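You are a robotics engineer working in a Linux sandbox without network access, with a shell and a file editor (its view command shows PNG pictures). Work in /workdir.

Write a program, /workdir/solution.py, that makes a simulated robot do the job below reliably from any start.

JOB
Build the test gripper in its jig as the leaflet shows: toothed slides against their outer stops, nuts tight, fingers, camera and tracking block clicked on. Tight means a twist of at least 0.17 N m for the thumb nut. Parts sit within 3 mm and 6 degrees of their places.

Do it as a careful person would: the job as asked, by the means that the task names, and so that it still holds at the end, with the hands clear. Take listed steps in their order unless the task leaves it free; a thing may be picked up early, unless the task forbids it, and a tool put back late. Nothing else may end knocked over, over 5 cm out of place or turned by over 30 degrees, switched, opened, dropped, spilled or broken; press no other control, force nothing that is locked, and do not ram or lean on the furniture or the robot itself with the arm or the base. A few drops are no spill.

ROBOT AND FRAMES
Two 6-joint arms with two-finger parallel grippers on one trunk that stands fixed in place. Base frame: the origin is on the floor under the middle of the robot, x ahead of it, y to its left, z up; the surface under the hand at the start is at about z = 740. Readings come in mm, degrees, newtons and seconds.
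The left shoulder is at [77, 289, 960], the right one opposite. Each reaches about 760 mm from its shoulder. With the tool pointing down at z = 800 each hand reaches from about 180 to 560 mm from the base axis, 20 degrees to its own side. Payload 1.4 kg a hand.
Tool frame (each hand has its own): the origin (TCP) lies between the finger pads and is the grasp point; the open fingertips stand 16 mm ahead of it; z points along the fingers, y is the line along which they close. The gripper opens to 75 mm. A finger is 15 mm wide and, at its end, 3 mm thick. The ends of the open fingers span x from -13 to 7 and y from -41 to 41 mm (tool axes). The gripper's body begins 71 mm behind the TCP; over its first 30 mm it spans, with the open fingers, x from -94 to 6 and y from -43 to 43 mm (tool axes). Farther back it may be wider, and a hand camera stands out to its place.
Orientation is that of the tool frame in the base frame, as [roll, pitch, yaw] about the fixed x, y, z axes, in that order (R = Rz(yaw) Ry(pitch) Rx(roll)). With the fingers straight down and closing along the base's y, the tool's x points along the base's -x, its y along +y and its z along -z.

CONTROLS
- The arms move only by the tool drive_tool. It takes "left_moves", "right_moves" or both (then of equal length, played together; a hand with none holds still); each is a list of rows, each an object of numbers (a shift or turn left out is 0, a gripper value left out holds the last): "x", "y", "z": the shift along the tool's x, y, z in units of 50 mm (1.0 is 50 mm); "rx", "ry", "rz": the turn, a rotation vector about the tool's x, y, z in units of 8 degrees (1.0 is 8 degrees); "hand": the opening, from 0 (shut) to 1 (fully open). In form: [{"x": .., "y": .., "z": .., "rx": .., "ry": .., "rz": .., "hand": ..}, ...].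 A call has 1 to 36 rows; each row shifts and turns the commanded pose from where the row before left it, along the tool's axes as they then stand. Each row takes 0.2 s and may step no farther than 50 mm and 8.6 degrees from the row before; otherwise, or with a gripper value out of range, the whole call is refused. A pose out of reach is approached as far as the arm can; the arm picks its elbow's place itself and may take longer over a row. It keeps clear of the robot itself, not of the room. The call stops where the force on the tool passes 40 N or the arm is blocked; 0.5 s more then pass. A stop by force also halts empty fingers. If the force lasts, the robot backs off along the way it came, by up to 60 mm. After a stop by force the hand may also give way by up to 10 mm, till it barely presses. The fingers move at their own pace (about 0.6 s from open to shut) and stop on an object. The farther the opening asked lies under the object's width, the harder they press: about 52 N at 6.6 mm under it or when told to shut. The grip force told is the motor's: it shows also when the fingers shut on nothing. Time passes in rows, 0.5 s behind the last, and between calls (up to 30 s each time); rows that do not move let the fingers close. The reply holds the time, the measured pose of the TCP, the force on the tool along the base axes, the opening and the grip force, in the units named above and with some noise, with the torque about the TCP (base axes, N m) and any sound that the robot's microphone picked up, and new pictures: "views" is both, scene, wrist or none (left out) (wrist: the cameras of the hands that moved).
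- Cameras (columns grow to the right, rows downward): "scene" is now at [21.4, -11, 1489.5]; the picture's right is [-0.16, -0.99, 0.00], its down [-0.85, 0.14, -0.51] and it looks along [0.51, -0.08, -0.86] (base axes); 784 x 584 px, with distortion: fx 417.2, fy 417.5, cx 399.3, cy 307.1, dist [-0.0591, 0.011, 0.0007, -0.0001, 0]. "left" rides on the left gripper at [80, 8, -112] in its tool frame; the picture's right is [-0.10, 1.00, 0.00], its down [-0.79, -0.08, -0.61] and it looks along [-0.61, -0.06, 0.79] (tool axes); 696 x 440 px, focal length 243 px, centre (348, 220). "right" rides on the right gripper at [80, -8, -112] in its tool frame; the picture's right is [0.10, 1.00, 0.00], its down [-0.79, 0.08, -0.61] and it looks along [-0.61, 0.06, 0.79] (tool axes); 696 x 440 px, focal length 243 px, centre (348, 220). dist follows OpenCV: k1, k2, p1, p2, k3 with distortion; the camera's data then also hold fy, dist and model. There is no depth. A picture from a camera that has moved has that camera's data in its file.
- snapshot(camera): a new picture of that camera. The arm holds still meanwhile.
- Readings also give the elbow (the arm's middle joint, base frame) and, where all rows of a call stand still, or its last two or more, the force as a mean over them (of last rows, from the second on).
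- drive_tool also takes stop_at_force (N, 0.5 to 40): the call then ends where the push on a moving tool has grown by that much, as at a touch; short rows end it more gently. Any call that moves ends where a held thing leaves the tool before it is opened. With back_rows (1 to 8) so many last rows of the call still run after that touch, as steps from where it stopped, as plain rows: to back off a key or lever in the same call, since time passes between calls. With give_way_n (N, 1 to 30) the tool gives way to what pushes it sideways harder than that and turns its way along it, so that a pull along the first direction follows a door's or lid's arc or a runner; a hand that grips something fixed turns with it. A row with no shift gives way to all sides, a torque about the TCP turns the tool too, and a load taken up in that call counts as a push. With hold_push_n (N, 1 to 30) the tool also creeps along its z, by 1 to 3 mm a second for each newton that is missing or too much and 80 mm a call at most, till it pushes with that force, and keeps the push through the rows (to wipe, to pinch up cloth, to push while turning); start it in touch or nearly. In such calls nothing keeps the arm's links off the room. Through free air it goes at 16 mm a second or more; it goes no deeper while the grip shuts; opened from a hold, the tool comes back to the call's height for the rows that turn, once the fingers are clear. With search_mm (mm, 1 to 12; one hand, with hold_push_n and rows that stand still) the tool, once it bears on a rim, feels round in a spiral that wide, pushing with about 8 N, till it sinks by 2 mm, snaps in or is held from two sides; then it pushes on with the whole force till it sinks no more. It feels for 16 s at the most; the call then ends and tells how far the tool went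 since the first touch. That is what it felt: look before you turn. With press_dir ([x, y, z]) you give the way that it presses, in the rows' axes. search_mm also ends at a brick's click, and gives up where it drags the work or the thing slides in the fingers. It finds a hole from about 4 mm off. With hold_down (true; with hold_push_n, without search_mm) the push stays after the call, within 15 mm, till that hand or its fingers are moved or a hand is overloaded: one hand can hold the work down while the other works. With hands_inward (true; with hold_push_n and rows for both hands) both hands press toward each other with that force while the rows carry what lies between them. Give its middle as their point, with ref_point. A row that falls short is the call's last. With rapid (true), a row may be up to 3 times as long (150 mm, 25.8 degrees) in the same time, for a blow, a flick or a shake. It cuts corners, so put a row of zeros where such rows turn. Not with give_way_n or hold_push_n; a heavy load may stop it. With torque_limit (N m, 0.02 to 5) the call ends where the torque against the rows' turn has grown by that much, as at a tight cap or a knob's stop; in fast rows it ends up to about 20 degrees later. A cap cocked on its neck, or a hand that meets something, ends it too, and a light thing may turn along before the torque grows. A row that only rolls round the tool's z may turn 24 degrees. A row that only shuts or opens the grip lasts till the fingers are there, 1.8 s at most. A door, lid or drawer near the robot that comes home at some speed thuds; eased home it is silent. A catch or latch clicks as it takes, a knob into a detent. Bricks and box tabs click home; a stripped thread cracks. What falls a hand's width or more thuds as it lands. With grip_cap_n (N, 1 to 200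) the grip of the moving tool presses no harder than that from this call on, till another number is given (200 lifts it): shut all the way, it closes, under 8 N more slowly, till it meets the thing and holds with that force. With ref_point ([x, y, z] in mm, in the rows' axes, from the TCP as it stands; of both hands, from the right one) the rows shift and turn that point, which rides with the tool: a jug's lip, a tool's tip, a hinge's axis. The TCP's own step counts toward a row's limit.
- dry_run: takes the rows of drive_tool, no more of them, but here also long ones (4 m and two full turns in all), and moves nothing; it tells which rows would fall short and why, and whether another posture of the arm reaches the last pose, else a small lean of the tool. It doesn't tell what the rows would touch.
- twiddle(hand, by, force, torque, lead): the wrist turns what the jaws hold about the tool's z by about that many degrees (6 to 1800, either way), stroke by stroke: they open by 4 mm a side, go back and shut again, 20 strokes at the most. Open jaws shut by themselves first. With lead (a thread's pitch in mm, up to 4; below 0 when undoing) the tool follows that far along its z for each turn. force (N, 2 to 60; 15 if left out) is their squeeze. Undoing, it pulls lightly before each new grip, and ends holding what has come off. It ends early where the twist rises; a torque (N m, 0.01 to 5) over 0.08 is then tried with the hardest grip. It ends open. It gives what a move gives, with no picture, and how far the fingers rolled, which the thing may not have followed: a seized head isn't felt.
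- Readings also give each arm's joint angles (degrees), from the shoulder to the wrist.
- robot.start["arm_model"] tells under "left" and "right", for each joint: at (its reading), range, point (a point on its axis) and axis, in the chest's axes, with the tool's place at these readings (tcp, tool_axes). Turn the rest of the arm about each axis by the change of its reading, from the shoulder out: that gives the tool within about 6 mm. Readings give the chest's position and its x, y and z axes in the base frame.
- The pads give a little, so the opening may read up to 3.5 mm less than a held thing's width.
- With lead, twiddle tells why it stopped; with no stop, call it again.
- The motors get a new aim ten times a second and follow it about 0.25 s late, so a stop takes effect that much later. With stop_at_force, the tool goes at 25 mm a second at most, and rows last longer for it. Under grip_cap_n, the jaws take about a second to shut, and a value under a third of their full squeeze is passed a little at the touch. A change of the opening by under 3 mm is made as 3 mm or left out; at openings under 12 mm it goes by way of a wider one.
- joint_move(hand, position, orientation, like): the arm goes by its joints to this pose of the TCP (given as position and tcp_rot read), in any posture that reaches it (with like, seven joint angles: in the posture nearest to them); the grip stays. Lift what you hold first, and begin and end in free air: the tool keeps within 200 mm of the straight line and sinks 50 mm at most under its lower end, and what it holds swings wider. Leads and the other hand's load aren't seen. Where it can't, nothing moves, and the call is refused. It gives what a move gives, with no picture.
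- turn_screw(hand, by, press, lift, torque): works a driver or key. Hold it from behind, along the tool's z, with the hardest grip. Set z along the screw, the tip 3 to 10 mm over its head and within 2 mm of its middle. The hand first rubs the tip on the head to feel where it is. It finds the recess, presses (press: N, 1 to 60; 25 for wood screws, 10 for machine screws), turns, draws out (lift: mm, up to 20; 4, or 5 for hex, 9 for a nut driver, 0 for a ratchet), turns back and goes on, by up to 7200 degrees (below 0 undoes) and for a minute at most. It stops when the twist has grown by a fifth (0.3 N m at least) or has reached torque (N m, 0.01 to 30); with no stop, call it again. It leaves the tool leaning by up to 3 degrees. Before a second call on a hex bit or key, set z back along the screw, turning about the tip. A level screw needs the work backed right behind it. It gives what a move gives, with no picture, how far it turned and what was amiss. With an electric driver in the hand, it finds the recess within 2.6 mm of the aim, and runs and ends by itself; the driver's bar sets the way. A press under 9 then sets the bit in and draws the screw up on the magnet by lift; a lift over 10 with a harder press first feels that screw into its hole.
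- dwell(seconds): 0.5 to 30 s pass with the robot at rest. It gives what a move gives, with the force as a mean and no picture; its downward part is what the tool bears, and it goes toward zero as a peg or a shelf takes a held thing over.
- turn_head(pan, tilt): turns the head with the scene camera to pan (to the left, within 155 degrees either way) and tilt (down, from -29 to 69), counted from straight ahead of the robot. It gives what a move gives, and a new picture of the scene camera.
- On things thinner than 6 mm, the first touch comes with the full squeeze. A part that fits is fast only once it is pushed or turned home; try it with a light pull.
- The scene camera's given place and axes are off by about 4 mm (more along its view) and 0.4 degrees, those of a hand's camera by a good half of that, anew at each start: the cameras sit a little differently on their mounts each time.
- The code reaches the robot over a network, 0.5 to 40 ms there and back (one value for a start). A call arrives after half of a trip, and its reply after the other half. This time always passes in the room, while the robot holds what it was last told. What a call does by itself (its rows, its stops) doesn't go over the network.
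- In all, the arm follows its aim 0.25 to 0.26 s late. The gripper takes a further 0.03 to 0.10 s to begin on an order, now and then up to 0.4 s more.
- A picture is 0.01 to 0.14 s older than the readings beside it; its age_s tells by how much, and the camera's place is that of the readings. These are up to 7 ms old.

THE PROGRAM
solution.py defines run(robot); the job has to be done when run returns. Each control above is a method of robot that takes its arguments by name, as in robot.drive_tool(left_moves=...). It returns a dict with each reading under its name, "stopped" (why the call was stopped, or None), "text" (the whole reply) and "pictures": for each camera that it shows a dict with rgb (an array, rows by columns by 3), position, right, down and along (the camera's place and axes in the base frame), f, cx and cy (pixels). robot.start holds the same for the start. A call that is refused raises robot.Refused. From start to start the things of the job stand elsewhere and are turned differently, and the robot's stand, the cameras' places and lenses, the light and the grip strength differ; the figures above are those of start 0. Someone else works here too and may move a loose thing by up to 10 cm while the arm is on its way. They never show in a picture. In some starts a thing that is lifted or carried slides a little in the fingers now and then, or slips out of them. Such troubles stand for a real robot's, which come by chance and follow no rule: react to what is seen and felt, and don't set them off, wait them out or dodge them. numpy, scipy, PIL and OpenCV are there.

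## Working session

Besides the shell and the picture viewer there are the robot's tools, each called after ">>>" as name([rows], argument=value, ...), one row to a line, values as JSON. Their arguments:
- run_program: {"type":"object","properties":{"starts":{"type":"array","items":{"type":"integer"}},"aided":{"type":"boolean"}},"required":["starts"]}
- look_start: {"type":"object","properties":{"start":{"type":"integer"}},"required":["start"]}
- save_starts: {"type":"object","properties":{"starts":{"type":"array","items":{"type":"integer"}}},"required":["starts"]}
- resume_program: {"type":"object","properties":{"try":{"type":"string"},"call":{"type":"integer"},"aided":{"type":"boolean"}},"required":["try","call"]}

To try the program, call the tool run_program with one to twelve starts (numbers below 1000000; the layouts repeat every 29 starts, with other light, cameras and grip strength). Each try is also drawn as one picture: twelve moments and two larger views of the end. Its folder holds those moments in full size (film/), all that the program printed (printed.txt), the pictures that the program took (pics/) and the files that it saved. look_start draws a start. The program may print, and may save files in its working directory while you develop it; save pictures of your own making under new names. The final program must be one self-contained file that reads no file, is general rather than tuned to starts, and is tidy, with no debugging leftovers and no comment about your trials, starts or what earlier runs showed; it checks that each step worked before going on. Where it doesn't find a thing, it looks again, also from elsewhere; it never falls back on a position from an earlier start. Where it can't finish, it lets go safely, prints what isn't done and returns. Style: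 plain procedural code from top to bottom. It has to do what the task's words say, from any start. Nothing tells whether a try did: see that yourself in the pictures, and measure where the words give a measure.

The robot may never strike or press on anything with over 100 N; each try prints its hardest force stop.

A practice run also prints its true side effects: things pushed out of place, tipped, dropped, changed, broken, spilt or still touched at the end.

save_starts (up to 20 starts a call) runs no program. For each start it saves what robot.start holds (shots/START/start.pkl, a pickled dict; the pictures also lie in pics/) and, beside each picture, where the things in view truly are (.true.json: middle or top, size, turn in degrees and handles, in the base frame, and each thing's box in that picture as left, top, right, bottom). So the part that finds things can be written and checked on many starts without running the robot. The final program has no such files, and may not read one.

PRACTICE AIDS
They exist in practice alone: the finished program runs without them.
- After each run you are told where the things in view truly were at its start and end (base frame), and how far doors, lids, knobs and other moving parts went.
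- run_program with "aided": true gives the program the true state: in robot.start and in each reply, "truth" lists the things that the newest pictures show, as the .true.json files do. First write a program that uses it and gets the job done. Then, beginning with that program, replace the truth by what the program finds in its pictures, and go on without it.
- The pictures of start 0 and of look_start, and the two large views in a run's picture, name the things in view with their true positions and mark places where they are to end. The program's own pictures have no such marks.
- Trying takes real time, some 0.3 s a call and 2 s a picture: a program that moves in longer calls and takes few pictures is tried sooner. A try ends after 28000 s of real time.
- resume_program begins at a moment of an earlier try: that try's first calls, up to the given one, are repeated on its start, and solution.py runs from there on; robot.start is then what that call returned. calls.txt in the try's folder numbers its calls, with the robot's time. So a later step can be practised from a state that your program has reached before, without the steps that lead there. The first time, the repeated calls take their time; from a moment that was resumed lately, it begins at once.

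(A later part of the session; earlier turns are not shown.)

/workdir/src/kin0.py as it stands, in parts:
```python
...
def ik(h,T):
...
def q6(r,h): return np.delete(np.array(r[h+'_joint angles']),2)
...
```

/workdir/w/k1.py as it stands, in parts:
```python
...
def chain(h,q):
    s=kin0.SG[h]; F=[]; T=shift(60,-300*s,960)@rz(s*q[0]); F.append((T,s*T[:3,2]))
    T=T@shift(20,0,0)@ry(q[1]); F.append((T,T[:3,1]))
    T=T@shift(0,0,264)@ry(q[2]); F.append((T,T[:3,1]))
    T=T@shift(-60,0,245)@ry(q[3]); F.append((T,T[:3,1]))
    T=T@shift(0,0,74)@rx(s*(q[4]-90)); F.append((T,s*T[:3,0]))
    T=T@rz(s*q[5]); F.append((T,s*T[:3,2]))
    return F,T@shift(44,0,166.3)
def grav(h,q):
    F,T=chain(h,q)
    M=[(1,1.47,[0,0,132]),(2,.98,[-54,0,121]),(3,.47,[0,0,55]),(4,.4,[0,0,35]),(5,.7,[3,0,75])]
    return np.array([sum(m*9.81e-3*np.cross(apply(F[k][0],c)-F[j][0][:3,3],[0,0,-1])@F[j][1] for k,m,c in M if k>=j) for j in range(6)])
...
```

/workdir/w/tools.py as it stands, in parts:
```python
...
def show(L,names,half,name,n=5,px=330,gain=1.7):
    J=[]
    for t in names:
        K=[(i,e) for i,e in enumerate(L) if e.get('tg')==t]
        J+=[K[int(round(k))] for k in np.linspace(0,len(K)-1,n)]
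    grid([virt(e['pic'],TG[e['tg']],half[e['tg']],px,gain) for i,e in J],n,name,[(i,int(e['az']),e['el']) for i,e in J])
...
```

```bash
cd /workdir/w; grep -A22 REBASE ../runs/008_start1/out.txt | head -24 | grep -vE '^(left_|chest|head)'; cat > k5.py <<'E'
from k1 import *
D={'left':[],'right':[]}
for n in('006','008'):
  for e in pickle.load(open(f'../runs/{n}_start1/log.pkl','rb')):
    h=e['cam']
    if h=='scene' or e.get('tg') in('hand',): continue
    r=e['read']; q=kin0.q6(r,h); qc=kin0.ik(h,e['cmd'][h])
    if np.abs(qc-q).max()>2: continue
    F,T=chain(h,q); f=np.array(r[h+'_ft_force']); t=np.array(r[h+'_wrist_torque'])
    tau=np.array([a@(t+np.cross((T[:3,3]-X[:3,3])/1000,f)) for X,a in F])
    D[h].append(np.r_[qc-q,tau,grav(h,q)])
for h in D:
    d=np.array(D[h]); print(h,len(d))
    for j in range(6):
        x=np.c_[np.radians(d[:,j]),np.ones(len(d)),d[:,12+j]]; c=np.linalg.lstsq(x,d[:,6+j],rcond=None)[0]
        print(j,c,'res',(x@c-d[:,6+j]).std().round(3),'lag pct',np.percentile(d[:,j],[3,25,50,75,97]),'g',d[:,12+j].mean().round(2))
E
python3 k5.py
python3 - <<'E'
from tools import *
L=pickle.load(open('../runs/008_start1/log.pkl','rb'))
show(L,['slide2','finger1','rack','nut1'],dict(slide2=42,finger1=40,rack=100,nut1=28),'a',gain=1.5)
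E
```

```text
REBASE [ 45.   0. 159. -19. 142. 106.] time: 334.9
right_position: [295.7, -84.7, 813.3]
right_tcp_rot: [177.7, 40.5, -148.7]
right_ft_force: [2.3, 1.1, 0.0]
right_wrist_torque: [-0.05, 0.07, 0.08]
right_grip_width: 75.0
right_grasp_force: 0.0
right_joint angles: [44.3, 4.7, 0.0, 151.0, -15.9, 96.2, 9.9]
right_elbow: [90.1, -271.0, 1223.1]
right hand out of reach, approached as far as the arm can: row 16 (row 16: the arm would meet the robot's body; short by 2.0 mm and 4.0 degrees)
right joints allow a turn about the tool's z of: [0.0, -110.0]
REBASE [ 45.  18. 161. -40. 142. 106.] time: 335.6
left 49
0 [-24.79  -0.01   0.  ] res 0.34 lag pct [-0.29 -0.09 -0.01  0.14  0.26] g 0.0
1 [ 4.35 -0.33 -0.01] res 0.341 lag pct [-0.61  0.14  0.33  0.52  0.85] g 10.53
2 [-27.71   0.15  -0.08] res 0.504 lag pct [-0.24  0.06  0.37  0.49  0.76] g 5.14
3 [-5.74 -0.37  0.19] res 0.435 lag pct [-0.87 -0.71 -0.46 -0.28  0.22] g 0.68
4 [-1.42 -0.01 -0.07] res 0.147 lag pct [-0.48 -0.27 -0.06  0.21  0.41] g -0.03
5 [ 1.9   0.01 -2.43] res 0.082 lag pct [-0.49 -0.27  0.01  0.12  0.32] g -0.0
right 197
0 [-4.91 -0.01  0.  ] res 0.293 lag pct [-0.31 -0.14 -0.03  0.07  0.2 ] g 0.0
1 [-8.14 -0.39  0.02] res 0.394 lag pct [-0.59  0.02  0.31  0.47  0.87] g 10.82
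2 [-14.13  -0.45   0.07] res 0.58 lag pct [-0.91 -0.18  0.06  0.33  0.68] g 5.19
3 [ 6.74 -0.01 -0.  ] res 0.426 lag pct [-1.04 -0.43 -0.12  0.15  0.57] g 0.78
4 [ 0.76 -0.   -0.03] res 0.112 lag pct [-0.39 -0.19 -0.09  0.15  0.43] g -0.01
5 [ 0.58 -0.   -2.19] res 0.057 lag pct [-0.58 -0.32 -0.18 -0.    0.29] g -0.0
```

View /workdir/w/a.png

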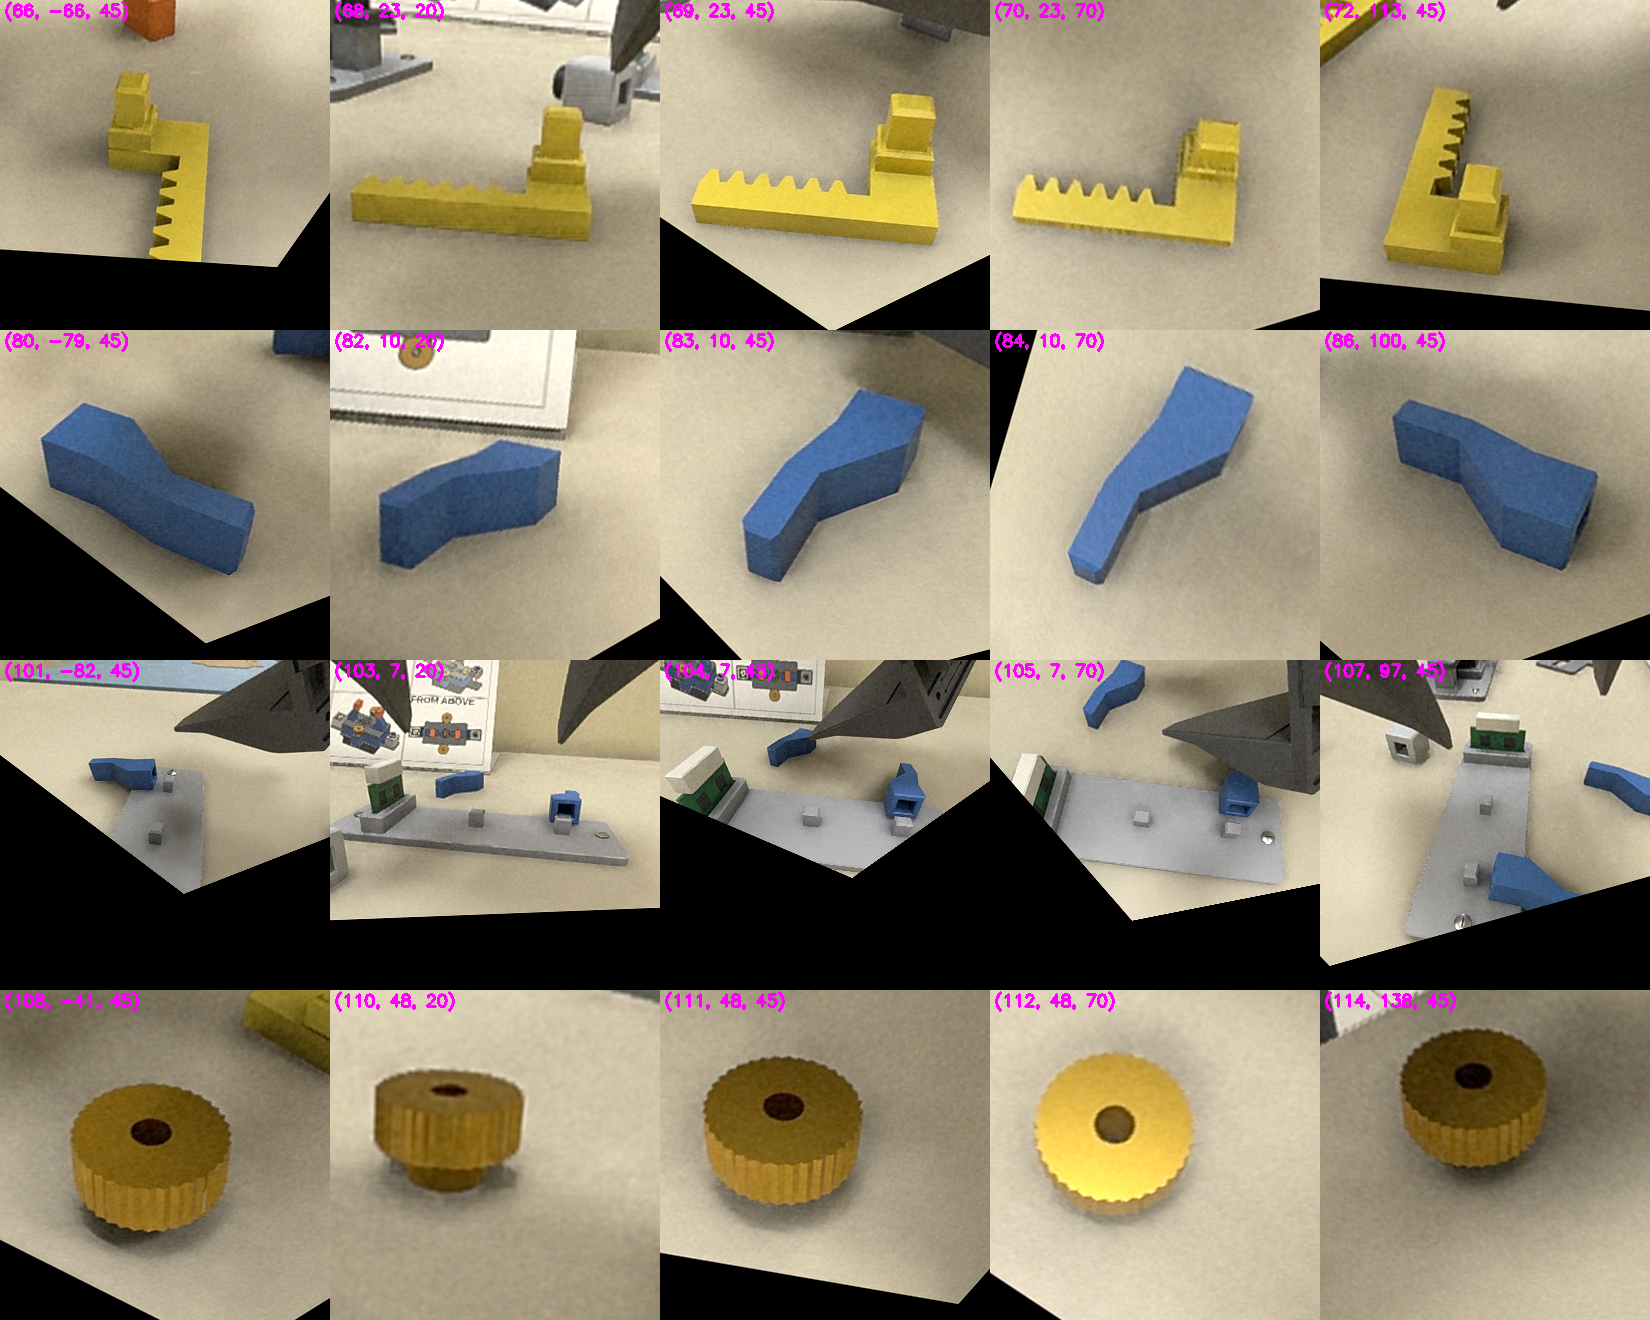

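```bash
cd /workdir && ls -la . src w runs | head -120
```

```text
.:
total 44
drwxr-xr-x  8 agent agent 4096 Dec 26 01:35 .
drwxr-xr-x 22 root  root  4096 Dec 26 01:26 ..
drwxr-xr-x  2 agent agent 4096 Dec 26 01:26 pics
drwxr-xr-x  8 agent agent 4096 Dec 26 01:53 runs
drwxr-xr-x 31 agent agent 4096 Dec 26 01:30 shots
-rw-r--r--  1 agent agent 6541 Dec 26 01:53 solution.py
drwxr-xr-x  2 agent agent 4096 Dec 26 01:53 src
drwxr-xr-x  3 agent agent 4096 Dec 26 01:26 start0
drwxr-xr-x  2 agent agent 4096 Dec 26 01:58 w

runs:
total 32
drwxr-xr-x 8 agent agent 4096 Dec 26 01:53 .
drwxr-xr-x 8 agent agent 4096 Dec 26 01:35 ..
drwxr-xr-x 3 agent agent 4096 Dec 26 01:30 003_start1
drwxr-xr-x 4 agent agent 4096 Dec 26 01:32 004_start1
drwxr-xr-x 4 agent agent 4096 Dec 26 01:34 005_start1
drwxr-xr-x 4 agent agent 4096 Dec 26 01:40 006_start1
drwxr-xr-x 4 agent agent 4096 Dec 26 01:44 007_start1
drwxr-xr-x 4 agent agent 4096 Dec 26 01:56 008_start1

src:
total 52
drwxr-xr-x 2 agent agent 4096 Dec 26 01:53 .
drwxr-xr-x 8 agent agent 4096 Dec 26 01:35 ..
-rw-r--r-- 1 agent agent 2078 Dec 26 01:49 a_geom.py
-rw-r--r-- 1 agent agent 5991 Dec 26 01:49 b_shapes.py
-rw-r--r-- 1 agent agent 8087 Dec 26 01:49 d_edges.py
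-rw-r--r-- 1 agent agent  618 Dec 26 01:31 e1.py
-rw-r--r-- 1 agent agent 1505 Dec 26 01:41 e2.py
-rw-r--r-- 1 agent agent 1292 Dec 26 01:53 e3.py
-rw-r--r-- 1 agent agent 1834 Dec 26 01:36 kin0.py
-rw-r--r-- 1 agent agent 2184 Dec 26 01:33 x0.py
-rw-r--r-- 1 agent agent 3415 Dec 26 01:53 x1.py

w:
total 470168
drwxr-xr-x 2 agent agent      4096 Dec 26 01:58 .
drwxr-xr-x 8 agent agent      4096 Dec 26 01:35 ..
-rw-r--r-- 1 agent agent 112705384 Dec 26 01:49 V.pkl
-rw-r--r-- 1 agent agent 112706726 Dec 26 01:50 V2.pkl
-rw-r--r-- 1 agent agent 240027055 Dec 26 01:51 V3.pkl
-rw-r--r-- 1 agent agent   2601338 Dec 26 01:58 a.png
-rw-r--r-- 1 agent agent   1449683 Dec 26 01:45 b.png
-rw-r--r-- 1 agent agent      1751 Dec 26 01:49 h1.py
-rw-r--r-- 1 agent agent       941 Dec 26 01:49 h2.py
-rw-r--r-- 1 agent agent      1129 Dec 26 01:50 h3.py
-rw-r--r-- 1 agent agent      2331 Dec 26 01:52 k1.py
-rw-r--r-- 1 agent agent       767 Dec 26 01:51 k2.py
-rw-r--r-- 1 agent agent       931 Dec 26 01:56 k3.py
-rw-r--r-- 1 agent agent      1079 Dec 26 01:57 k4.py
-rw-r--r-- 1 agent agent       811 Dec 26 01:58 k5.py
-rw-r--r-- 1 agent agent      3945 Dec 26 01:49 mfit.py
-rw-r--r-- 1 agent agent   2470259 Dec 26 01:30 ov0.png
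-rw-r--r-- 1 agent agent   2241989 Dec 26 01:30 ov1.png
-rw-r--r-- 1 agent agent   2228023 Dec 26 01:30 ov2.png
-rw-r--r-- 1 agent agent   2550461 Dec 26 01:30 ov3.png
-rw-r--r-- 1 agent agent   2400125 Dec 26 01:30 ov4.png
-rw-r--r-- 1 agent agent      2575 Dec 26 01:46 tools.py
```

```bash
cd /workdir && cat src/a_geom.py src/b_shapes.py src/d_edges.py
```

```text
import itertools

import cv2
import numpy as np
from scipy.spatial.transform import Rotation

# ---------------------------------------------------------------------------
# Poses: 4 x 4 matrices, millimetres and degrees
# ---------------------------------------------------------------------------

UP = np.array([0.0, 0.0, 1.0])


def pose(R=None, p=(0, 0, 0)):
    T = np.eye(4)
    if R is not None:
        T[:3, :3] = R
    T[:3, 3] = p
    return T


def shift(x=0.0, y=0.0, z=0.0):
    return pose(None, (x, y, z))


def axis_turn(i, j, degrees):
    T = np.eye(4)
    a = np.radians(degrees)
    T[i, i] = T[j, j] = np.cos(a)
    T[j, i] = np.sin(a)
    T[i, j] = -T[j, i]
    return T


def rx(degrees):
    return axis_turn(1, 2, degrees)


def ry(degrees):
    return axis_turn(2, 0, degrees)


def rz(degrees):
    return axis_turn(0, 1, degrees)


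def inverse(T):
    return pose(T[:3, :3].T, -T[:3, :3].T @ T[:3, 3])


def apply(T, points):
    return np.asarray(points) @ T[:3, :3].T + T[:3, 3]


def from_twist(v):
    """Pose from a shift (first three values) and a rotation vector (last three)."""
    return pose(cv2.Rodrigues(np.radians(np.array(v[3:], float)))[0], v[:3])


def to_twist(T):
    R = T[:3, :3]
    w = np.array([R[2, 1] - R[1, 2], R[0, 2] - R[2, 0], R[1, 0] - R[0, 1]]) / 2
    s, c = length(w), (np.trace(R) - 1) / 2
    if c < -0.9:
        return np.r_[T[:3, 3], Rotation.from_matrix(R).as_rotvec(degrees=True)]
    return np.r_[T[:3, 3], np.degrees(w * (np.arctan2(s, c) / s if s > 1e-9 else 1))]


def length(v):
    return float(np.sqrt(np.dot(v, v)))


def unit(v):
    v = np.asarray(v, float)
    return v / np.maximum(np.linalg.norm(v, axis=-1, keepdims=True), 1e-9)


def dot(a, b):
    return np.einsum("...i,...i->...", a, b)


def gap(A, B):
    """Distance and angle between two poses."""
    v = to_twist(inverse(A) @ B)
    return length(v[:3]), length(v[3:])


def heading(v):
    return float(np.degrees(np.arctan2(v[1], v[0])))


def wrap(degrees, period=360.0):
    return (degrees + period / 2) % period - period / 2


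# ---------------------------------------------------------------------------
# Shapes: convex solids (they hide and collide) with sampled edges (they are seen)
# An edge sample is a row: axis point, tangent, two face normals, radius, kind.
# ---------------------------------------------------------------------------

CREASE, SMOOTH, ROUND, MARK = 0, 1, 2, 3
EDGE_STEP = 2.0


def edge_rows(points, tangent, first, second, radius, kind):
    rows = np.zeros((len(points), 14))
    rows[:, 0:3], rows[:, 3:6], rows[:, 6:9], rows[:, 9:12] = points, tangent, first, second
    rows[:, 12], rows[:, 13] = radius, kind
    return rows


def spread(a, b, keep_off=0.5):
    """Evenly spaced points between a and b."""
    a, b = np.asarray(a, float), np.asarray(b, float)
    span = length(b - a)
    count = int(max(0.0, span - 2 * keep_off) / EDGE_STEP + 0.613)
    keep = min(0.5, keep_off / max(span, 1e-6))
    return a + np.outer(keep + (1 - 2 * keep) * (np.arange(count) + 0.5) / max(count, 1), b - a)


def contour(corners, radius):
    """Samples and outward normals of a counter-clockwise polygon with rounded corners, and the corners' arcs."""
    corners = np.array(corners, float)
    along = unit(np.roll(corners, -1, 0) - corners)
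    out = np.c_[along[:, 1], -along[:, 0]]
    before = np.roll(out, 1, 0)
    centres = corners - radius * (out + before) / (1 + dot(out, before))[:, None]
    points, normals = [], []
    for i, centre in enumerate(centres):
        side = spread(centre, centres[(i + 1) % len(centres)], 0.0 if radius > 1.5 else 0.5)
        start = heading(before[i])
        sweep = wrap(heading(out[i]) - start)
        count = int(np.radians(sweep) * radius / EDGE_STEP + 0.613) if radius > 1.5 else 0
        angles = np.radians(start + sweep * (np.arange(count) + 0.5) / max(count, 1))
        arc = np.c_[np.cos(angles), np.sin(angles)]
        points += [centre + radius * arc, side + radius * out[i]]
        normals += [arc, np.tile(out[i], (len(side), 1))]
    return np.vstack(points), np.vstack(normals), list(zip(centres, before, out))


def lifted(points, z):
    return np.c_[points, np.full(len(points), float(z))]


def prism(corners, z0, z1, radius=0.0, bevel=0.6):
    """A convex polygon drawn up from z0 to z1, with rounded corners and bevelled rims."""
    points, normals, arcs = contour(corners, radius)
    normals = lifted(normals, 0)
    tangents = np.cross(UP, normals)
    ease = 1.7 * bevel
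    rows = [edge_rows(lifted(points, z) - ease * (normals + way * UP), tangents, way * UP, normals, ease, CREASE)
            for z, way in ((z0, -1), (z1, 1))]
    planes, rim = [[0, 0, 1, z1], [0, 0, -1, -z0]], []
    for centre, before, after in arcs:
        line = spread([*centre, z0], [*centre, z1], 0.4 + bevel)
        rows.append(edge_rows(line, UP, [*before, 0], [*after, 0], radius, SMOOTH if radius > 1.5 else CREASE))
        for n in [after] + [unit(a * before + (3 - a) * after) for a in (1, 2) if radius > 1.5]:
            planes.append([*n, 0, n @ centre + radius])
        rim += [centre + radius * n for n in (before, unit(before + after), after)]
    return [dict(edges=np.vstack(rows), planes=np.array(planes, float),
                 hull=np.vstack([lifted(rim, z0), lifted(rim, z1)]))]


def rectangle(x0, x1, y0, y1):
    return [(x0, y0), (x1, y0), (x1, y1), (x0, y1)]


def box(x0, x1, y0, y1, z0, z1, radius=0.0, bevel=0.6):
    return prism(rectangle(x0, x1, y0, y1), z0, z1, radius, bevel)


def square(x, y, side, z0, z1, radius=0.0, bevel=0.6):
    return box(x - side / 2, x + side / 2, y - side / 2, y + side / 2, z0, z1, radius, bevel)


def rod(x, y, diameter, z0, z1, bevel=0.6):
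    return square(x, y, diameter, z0, z1, diameter / 2 - 1e-3, bevel)


def mark(corners, z, radius=0.0):
    """The outline of a hole or of a print on a face that looks up."""
    points, normals, _ = contour(corners, radius)
    return [dict(edges=edge_rows(lifted(points, z), np.cross(UP, lifted(normals, 0)), UP, UP, 0, MARK))]


def square_mark(x, y, side, z, radius=0.0):
    return mark(rectangle(x - side / 2, x + side / 2, y - side / 2, y + side / 2), z, radius)


def round_mark(x, y, diameter, z):
    return square_mark(x, y, diameter, z, diameter / 2 - 1e-3)


def moved(T, pieces):
    result = []
    for piece in pieces:
        edges = piece["edges"].copy()
        edges[:, :3] = apply(T, edges[:, :3])
        for i in (3, 6, 9):
            edges[:, i:i + 3] = edges[:, i:i + 3] @ T[:3, :3].T
        result.append(dict(edges=edges))
        if "planes" in piece:
            normals = piece["planes"][:, :3] @ T[:3, :3].T
            result[-1].update(planes=np.c_[normals, piece["planes"][:, 3] + normals @ T[:3, 3]],
                              hull=apply(T, piece["hull"]))
    return result


def twice(pieces):
    """The pieces and their copy half a turn round."""
    return pieces + moved(rz(180), pieces)


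def solid_distance(planes, points):
    """How far points lie outside a convex solid (at least), negative inside."""
    return (points @ planes[:, :3].T - planes[:, 3]).max(-1)


def shape(pieces):
    """Joins pieces and drops the edges at which a face runs on into another piece."""
    solids = [p for p in pieces if "planes" in p]
    kept = []
    for piece in pieces:
        e = piece["edges"]
        keep = np.ones(len(e), bool)
        for other in solids:
            if other is not piece and "planes" in piece:
                for a, b in ((e[:, 6:9], e[:, 9:12]), (e[:, 9:12], e[:, 6:9])):
                    probe = e[:, :3] + (e[:, 12:13] + 0.3) * a + np.where(e[:, 12:13] > 1.5, 0, e[:, 12:13] - 0.1) * b
                    keep &= solid_distance(other["planes"], probe) > 0
        kept.append(e[keep])
    hull = np.vstack([s["hull"] for s in solids])
    low, high = hull.min(0), hull.max(0)
    return dict(edges=np.vstack(kept), solids=solids, hull=hull, centre=(low + high) / 2,
                reach=np.linalg.norm(hull - (low + high) / 2, axis=1).max())


# ---------------------------------------------------------------------------
# Fitting shapes to the edges in a picture
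# ---------------------------------------------------------------------------

def make_view(picture):
    """A picture without lens distortion, with its camera's data."""
    rgb = np.ascontiguousarray(picture["rgb"])
    f, centre = float(picture["f"]), np.array([picture["cx"], picture["cy"]], float)
    if "dist" in picture:
        lens = np.array([[f, 0, centre[0]], [0, picture.get("fy", f), centre[1]], [0, 0, 1]])
        ideal = np.array([[f, 0, centre[0]], [0, f, centre[1]], [0, 0, 1]])
        maps = cv2.initUndistortRectifyMap(lens, np.array(picture["dist"], float), None, ideal,
                                           rgb.shape[1::-1], cv2.CV_32FC1)
        rgb = cv2.remap(rgb, maps[0], maps[1], cv2.INTER_CUBIC, borderMode=cv2.BORDER_REPLICATE)
    axes = Rotation.from_matrix(np.c_[picture["right"], picture["down"], picture["along"]]).as_matrix()
    return dict(rgb=rgb, smooth=cv2.GaussianBlur(rgb.astype(np.float32), (0, 0), 0.6), f=f, centre=centre - 0.5,
                told=pose(axes, picture["position"]), cache={})


def project(view, points):
    return points[..., :2] / np.maximum(points[..., 2:], 1e-3) * view["f"] + view["centre"]


def in_picture(view, pixels, border=3):
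    height, width = view["rgb"].shape[:2]
    return ((pixels >= border) & (pixels <= np.array([width, height]) - 1 - border)).all(-1)


def hidden(points, blockers, grow):
    """Which points (camera frame) lie behind one of the blockers, given as (shape, pose in the camera frame)."""
    result = np.zeros(len(points), bool)
    rays = unit(points)
    for body, T in blockers:
        centre = apply(T, body["centre"])
        near = np.flatnonzero((np.linalg.norm(np.cross(rays, centre), axis=1) < body["reach"] + 3) & ~result)
        if not len(near):
            continue
        back = inverse(T)
        eye, ends = back[:3, 3], apply(back, points[near])
        for solid in body["solids"]:
            normals, offsets = solid["planes"][:, :3], solid["planes"][:, 3] + grow
            start = normals @ eye - offsets
            rate = (ends - eye) @ normals.T
            rate[np.abs(rate) < 1e-9] = 1e-9
            t = -start / rate
            enter = np.where(rate < 0, t, 0).max(1)
            leave = np.where(rate > 0, t, 1).min(1)
            result[near[np.maximum(enter, 0) < np.minimum(leave, 1)]] = True
    return result


def visible_edges(view, body, T, blockers=()):
    """Points, tangents, outward normals (body frame) and outline flags of the edges that the camera sees."""
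    e = body["edges"]
    axis, tangent, first, second = e[:, 0:3], e[:, 3:6], e[:, 6:9], e[:, 9:12]
    radius, kind = e[:, 12:13], e[:, 13]
    eye = inverse(T)[:3, 3]
    middle = unit(first + second)
    sight = unit(eye - axis - radius * middle)
    a, b = dot(first, sight), dot(second, sight)
    outline = (a > 0) != (b > 0)
    across = unit(np.cross(tangent, sight))
    across *= np.where(dot(across, middle) < 0, -1, 1)[:, None]
    inner = (np.minimum(a, b) > 0.12) & (kind != SMOOTH)
    points = axis + radius * np.where(outline[:, None], across, middle)
    seen = apply(T, points)
    keep = (outline | inner) & (seen[:, 2] > 15) & in_picture(view, project(view, seen))
    keep &= np.abs(dot(tangent, sight)) < 0.97
    index = np.flatnonzero(keep)
    lifted_off = apply(T, points[index] + 0.3 * sight[index] + 0.3 * middle[index])
    index = index[~hidden(lifted_off, [(body, T)], -0.45) & ~hidden(lifted_off, blockers, 0.0)]
    return points[index], tangent[index], across[index], outline[index]


def edge_directions(view, T, points, tangents, outward):
    """Pixels of edge points and the unit normals of their edges in the picture, pointing outward."""
    pixels = project(view, apply(T, points))
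    along = unit(project(view, apply(T, points + 0.1 * tangents)) - pixels)
    normals = np.c_[along[:, 1], -along[:, 0]]
    side = dot(normals, project(view, apply(T, points + 0.1 * outward)) - pixels)
    return pixels, normals * np.where(side < 0, -1, 1)[:, None]


def sample(image, pixels):
    flat = pixels.reshape(len(pixels), -1, 2).astype(np.float32)
    values = cv2.remap(image, flat, None, cv2.INTER_LINEAR, borderMode=cv2.BORDER_REPLICATE)
    return values.reshape(pixels.shape[:-1] + image.shape[2:])


def find_edges(view, pixels, normals, span):
    """Offsets along the normals to the likeliest edges within span pixels, and how distinct these are (0 to 1)."""
    steps = np.arange(-np.ceil(span) - 1, np.ceil(span) + 1.1, 0.5)
    along = np.c_[-normals[:, 1], normals[:, 0]]
    line = pixels[:, None] + steps[None, :, None] * normals[:, None]
    profile = sum(sample(view["smooth"], line + k * along[:, None]) for k in (-1.2, 0, 1.2)) / 3
    slope = np.linalg.norm(profile[:, 2:] - profile[:, :-2], axis=2)
    level = profile.mean((1, 2))[:, None]
    left, mid, right = slope[:, :-2], slope[:, 1:-1], slope[:, 2:]
    distinct = mid ** 2 / (mid ** 2 + (5 + 0.06 * level) ** 2)
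    merit = np.where((mid >= left) & (mid > right), distinct * mid ** 0.35 * np.exp(-(steps[2:-2] / span) ** 2), 0)
    rows, best = np.arange(len(pixels)), merit.argmax(1)
    left, mid, right = left[rows, best], mid[rows, best], right[rows, best]
    fine = 0.25 * (left - right) / np.minimum(left - 2 * mid + right, -1e-6)
    return steps[2:-2][best] + np.clip(fine, -0.3, 0.3), np.where(merit[rows, best] > 0, distinct[rows, best], 0)


def edge_rates(view, T, points, normals):
    """Change of the edge points' pixel offsets with a small twist of the body in its own frame."""
    seen = apply(T, points)
    pull = np.c_[normals, -dot(normals, seen[:, :2]) / seen[:, 2]] * (view["f"] / seen[:, 2:])
    pull = pull @ T[:3, :3]
    return np.c_[pull, np.radians(np.cross(points, pull))]


def edge_evidence(view, body, T, blockers, span):
    """What one picture says about a body's twist: information matrix, gradient, matched and visible edge counts."""
    points, tangents, outward, outline = visible_edges(view, body, T, blockers)
    if len(points) < 3:
        return np.zeros((6, 6)), np.zeros(6), 0.0, 0
    pixels, normals = edge_directions(view, T, points, tangents, outward)
    offsets, distinct = find_edges(view, pixels, normals, span)
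    weight = distinct * np.where(outline, 1.0, 0.5) / (1 + (offsets / (0.4 * span)) ** 2) ** 2
    rates = edge_rates(view, T, points, normals)
    weight /= (0.35 + 0.25 * span) ** 2
    matched = distinct * np.exp(-(offsets / 1.1) ** 2)
    return rates.T @ (rates * weight[:, None]), rates.T @ (weight * offsets), matched.sum(), len(points)


def edge_field(view, blur):
    """Per pixel: edge strength times the cosine and sine of twice the edge normal's angle."""
    if blur not in view["cache"]:
        image = cv2.GaussianBlur(view["rgb"].astype(np.float32), (0, 0), max(0.8, 0.6 * blur))
        gx, gy = (cv2.Sobel(image, cv2.CV_32F, *d, scale=0.125 * max(1.0, 0.7 * blur)) for d in ((1, 0), (0, 1)))
        xx, yy, xy = dot(gx, gx), dot(gy, gy), dot(gx, gy)
        scale = xx + yy + (4 + 0.08 * image.mean(2)) ** 2
        field = np.dstack([(xx - yy) / scale, 2 * xy / scale])
        view["cache"][blur] = cv2.GaussianBlur(field, (0, 0), 0.6 * blur)
    return view["cache"][blur]


def edge_scores(view, body, T, blockers, changes, blur, most=160):
    """How well the edges fit the picture (0 to 1) at each of the poses change @ T."""
    points, tangents, outward, _ = visible_edges(view, body, T, blockers)
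    if len(points) < 6:
        return np.zeros(len(changes))
    pick = np.linspace(0, len(points) - 1, min(most, len(points))).astype(int)
    points = points[pick]
    _, n = edge_directions(view, T, points, tangents[pick], outward[pick])
    pixels = project(view, apply(T, points) @ changes[:, :3, :3].transpose(0, 2, 1) + changes[:, None, :3, 3])
    doubled = np.c_[n[:, 0] ** 2 - n[:, 1] ** 2, 2 * n[:, 0] * n[:, 1]]
    return (dot(sample(edge_field(view, blur), pixels), doubled) * in_picture(view, pixels, 0)).mean(1)
```

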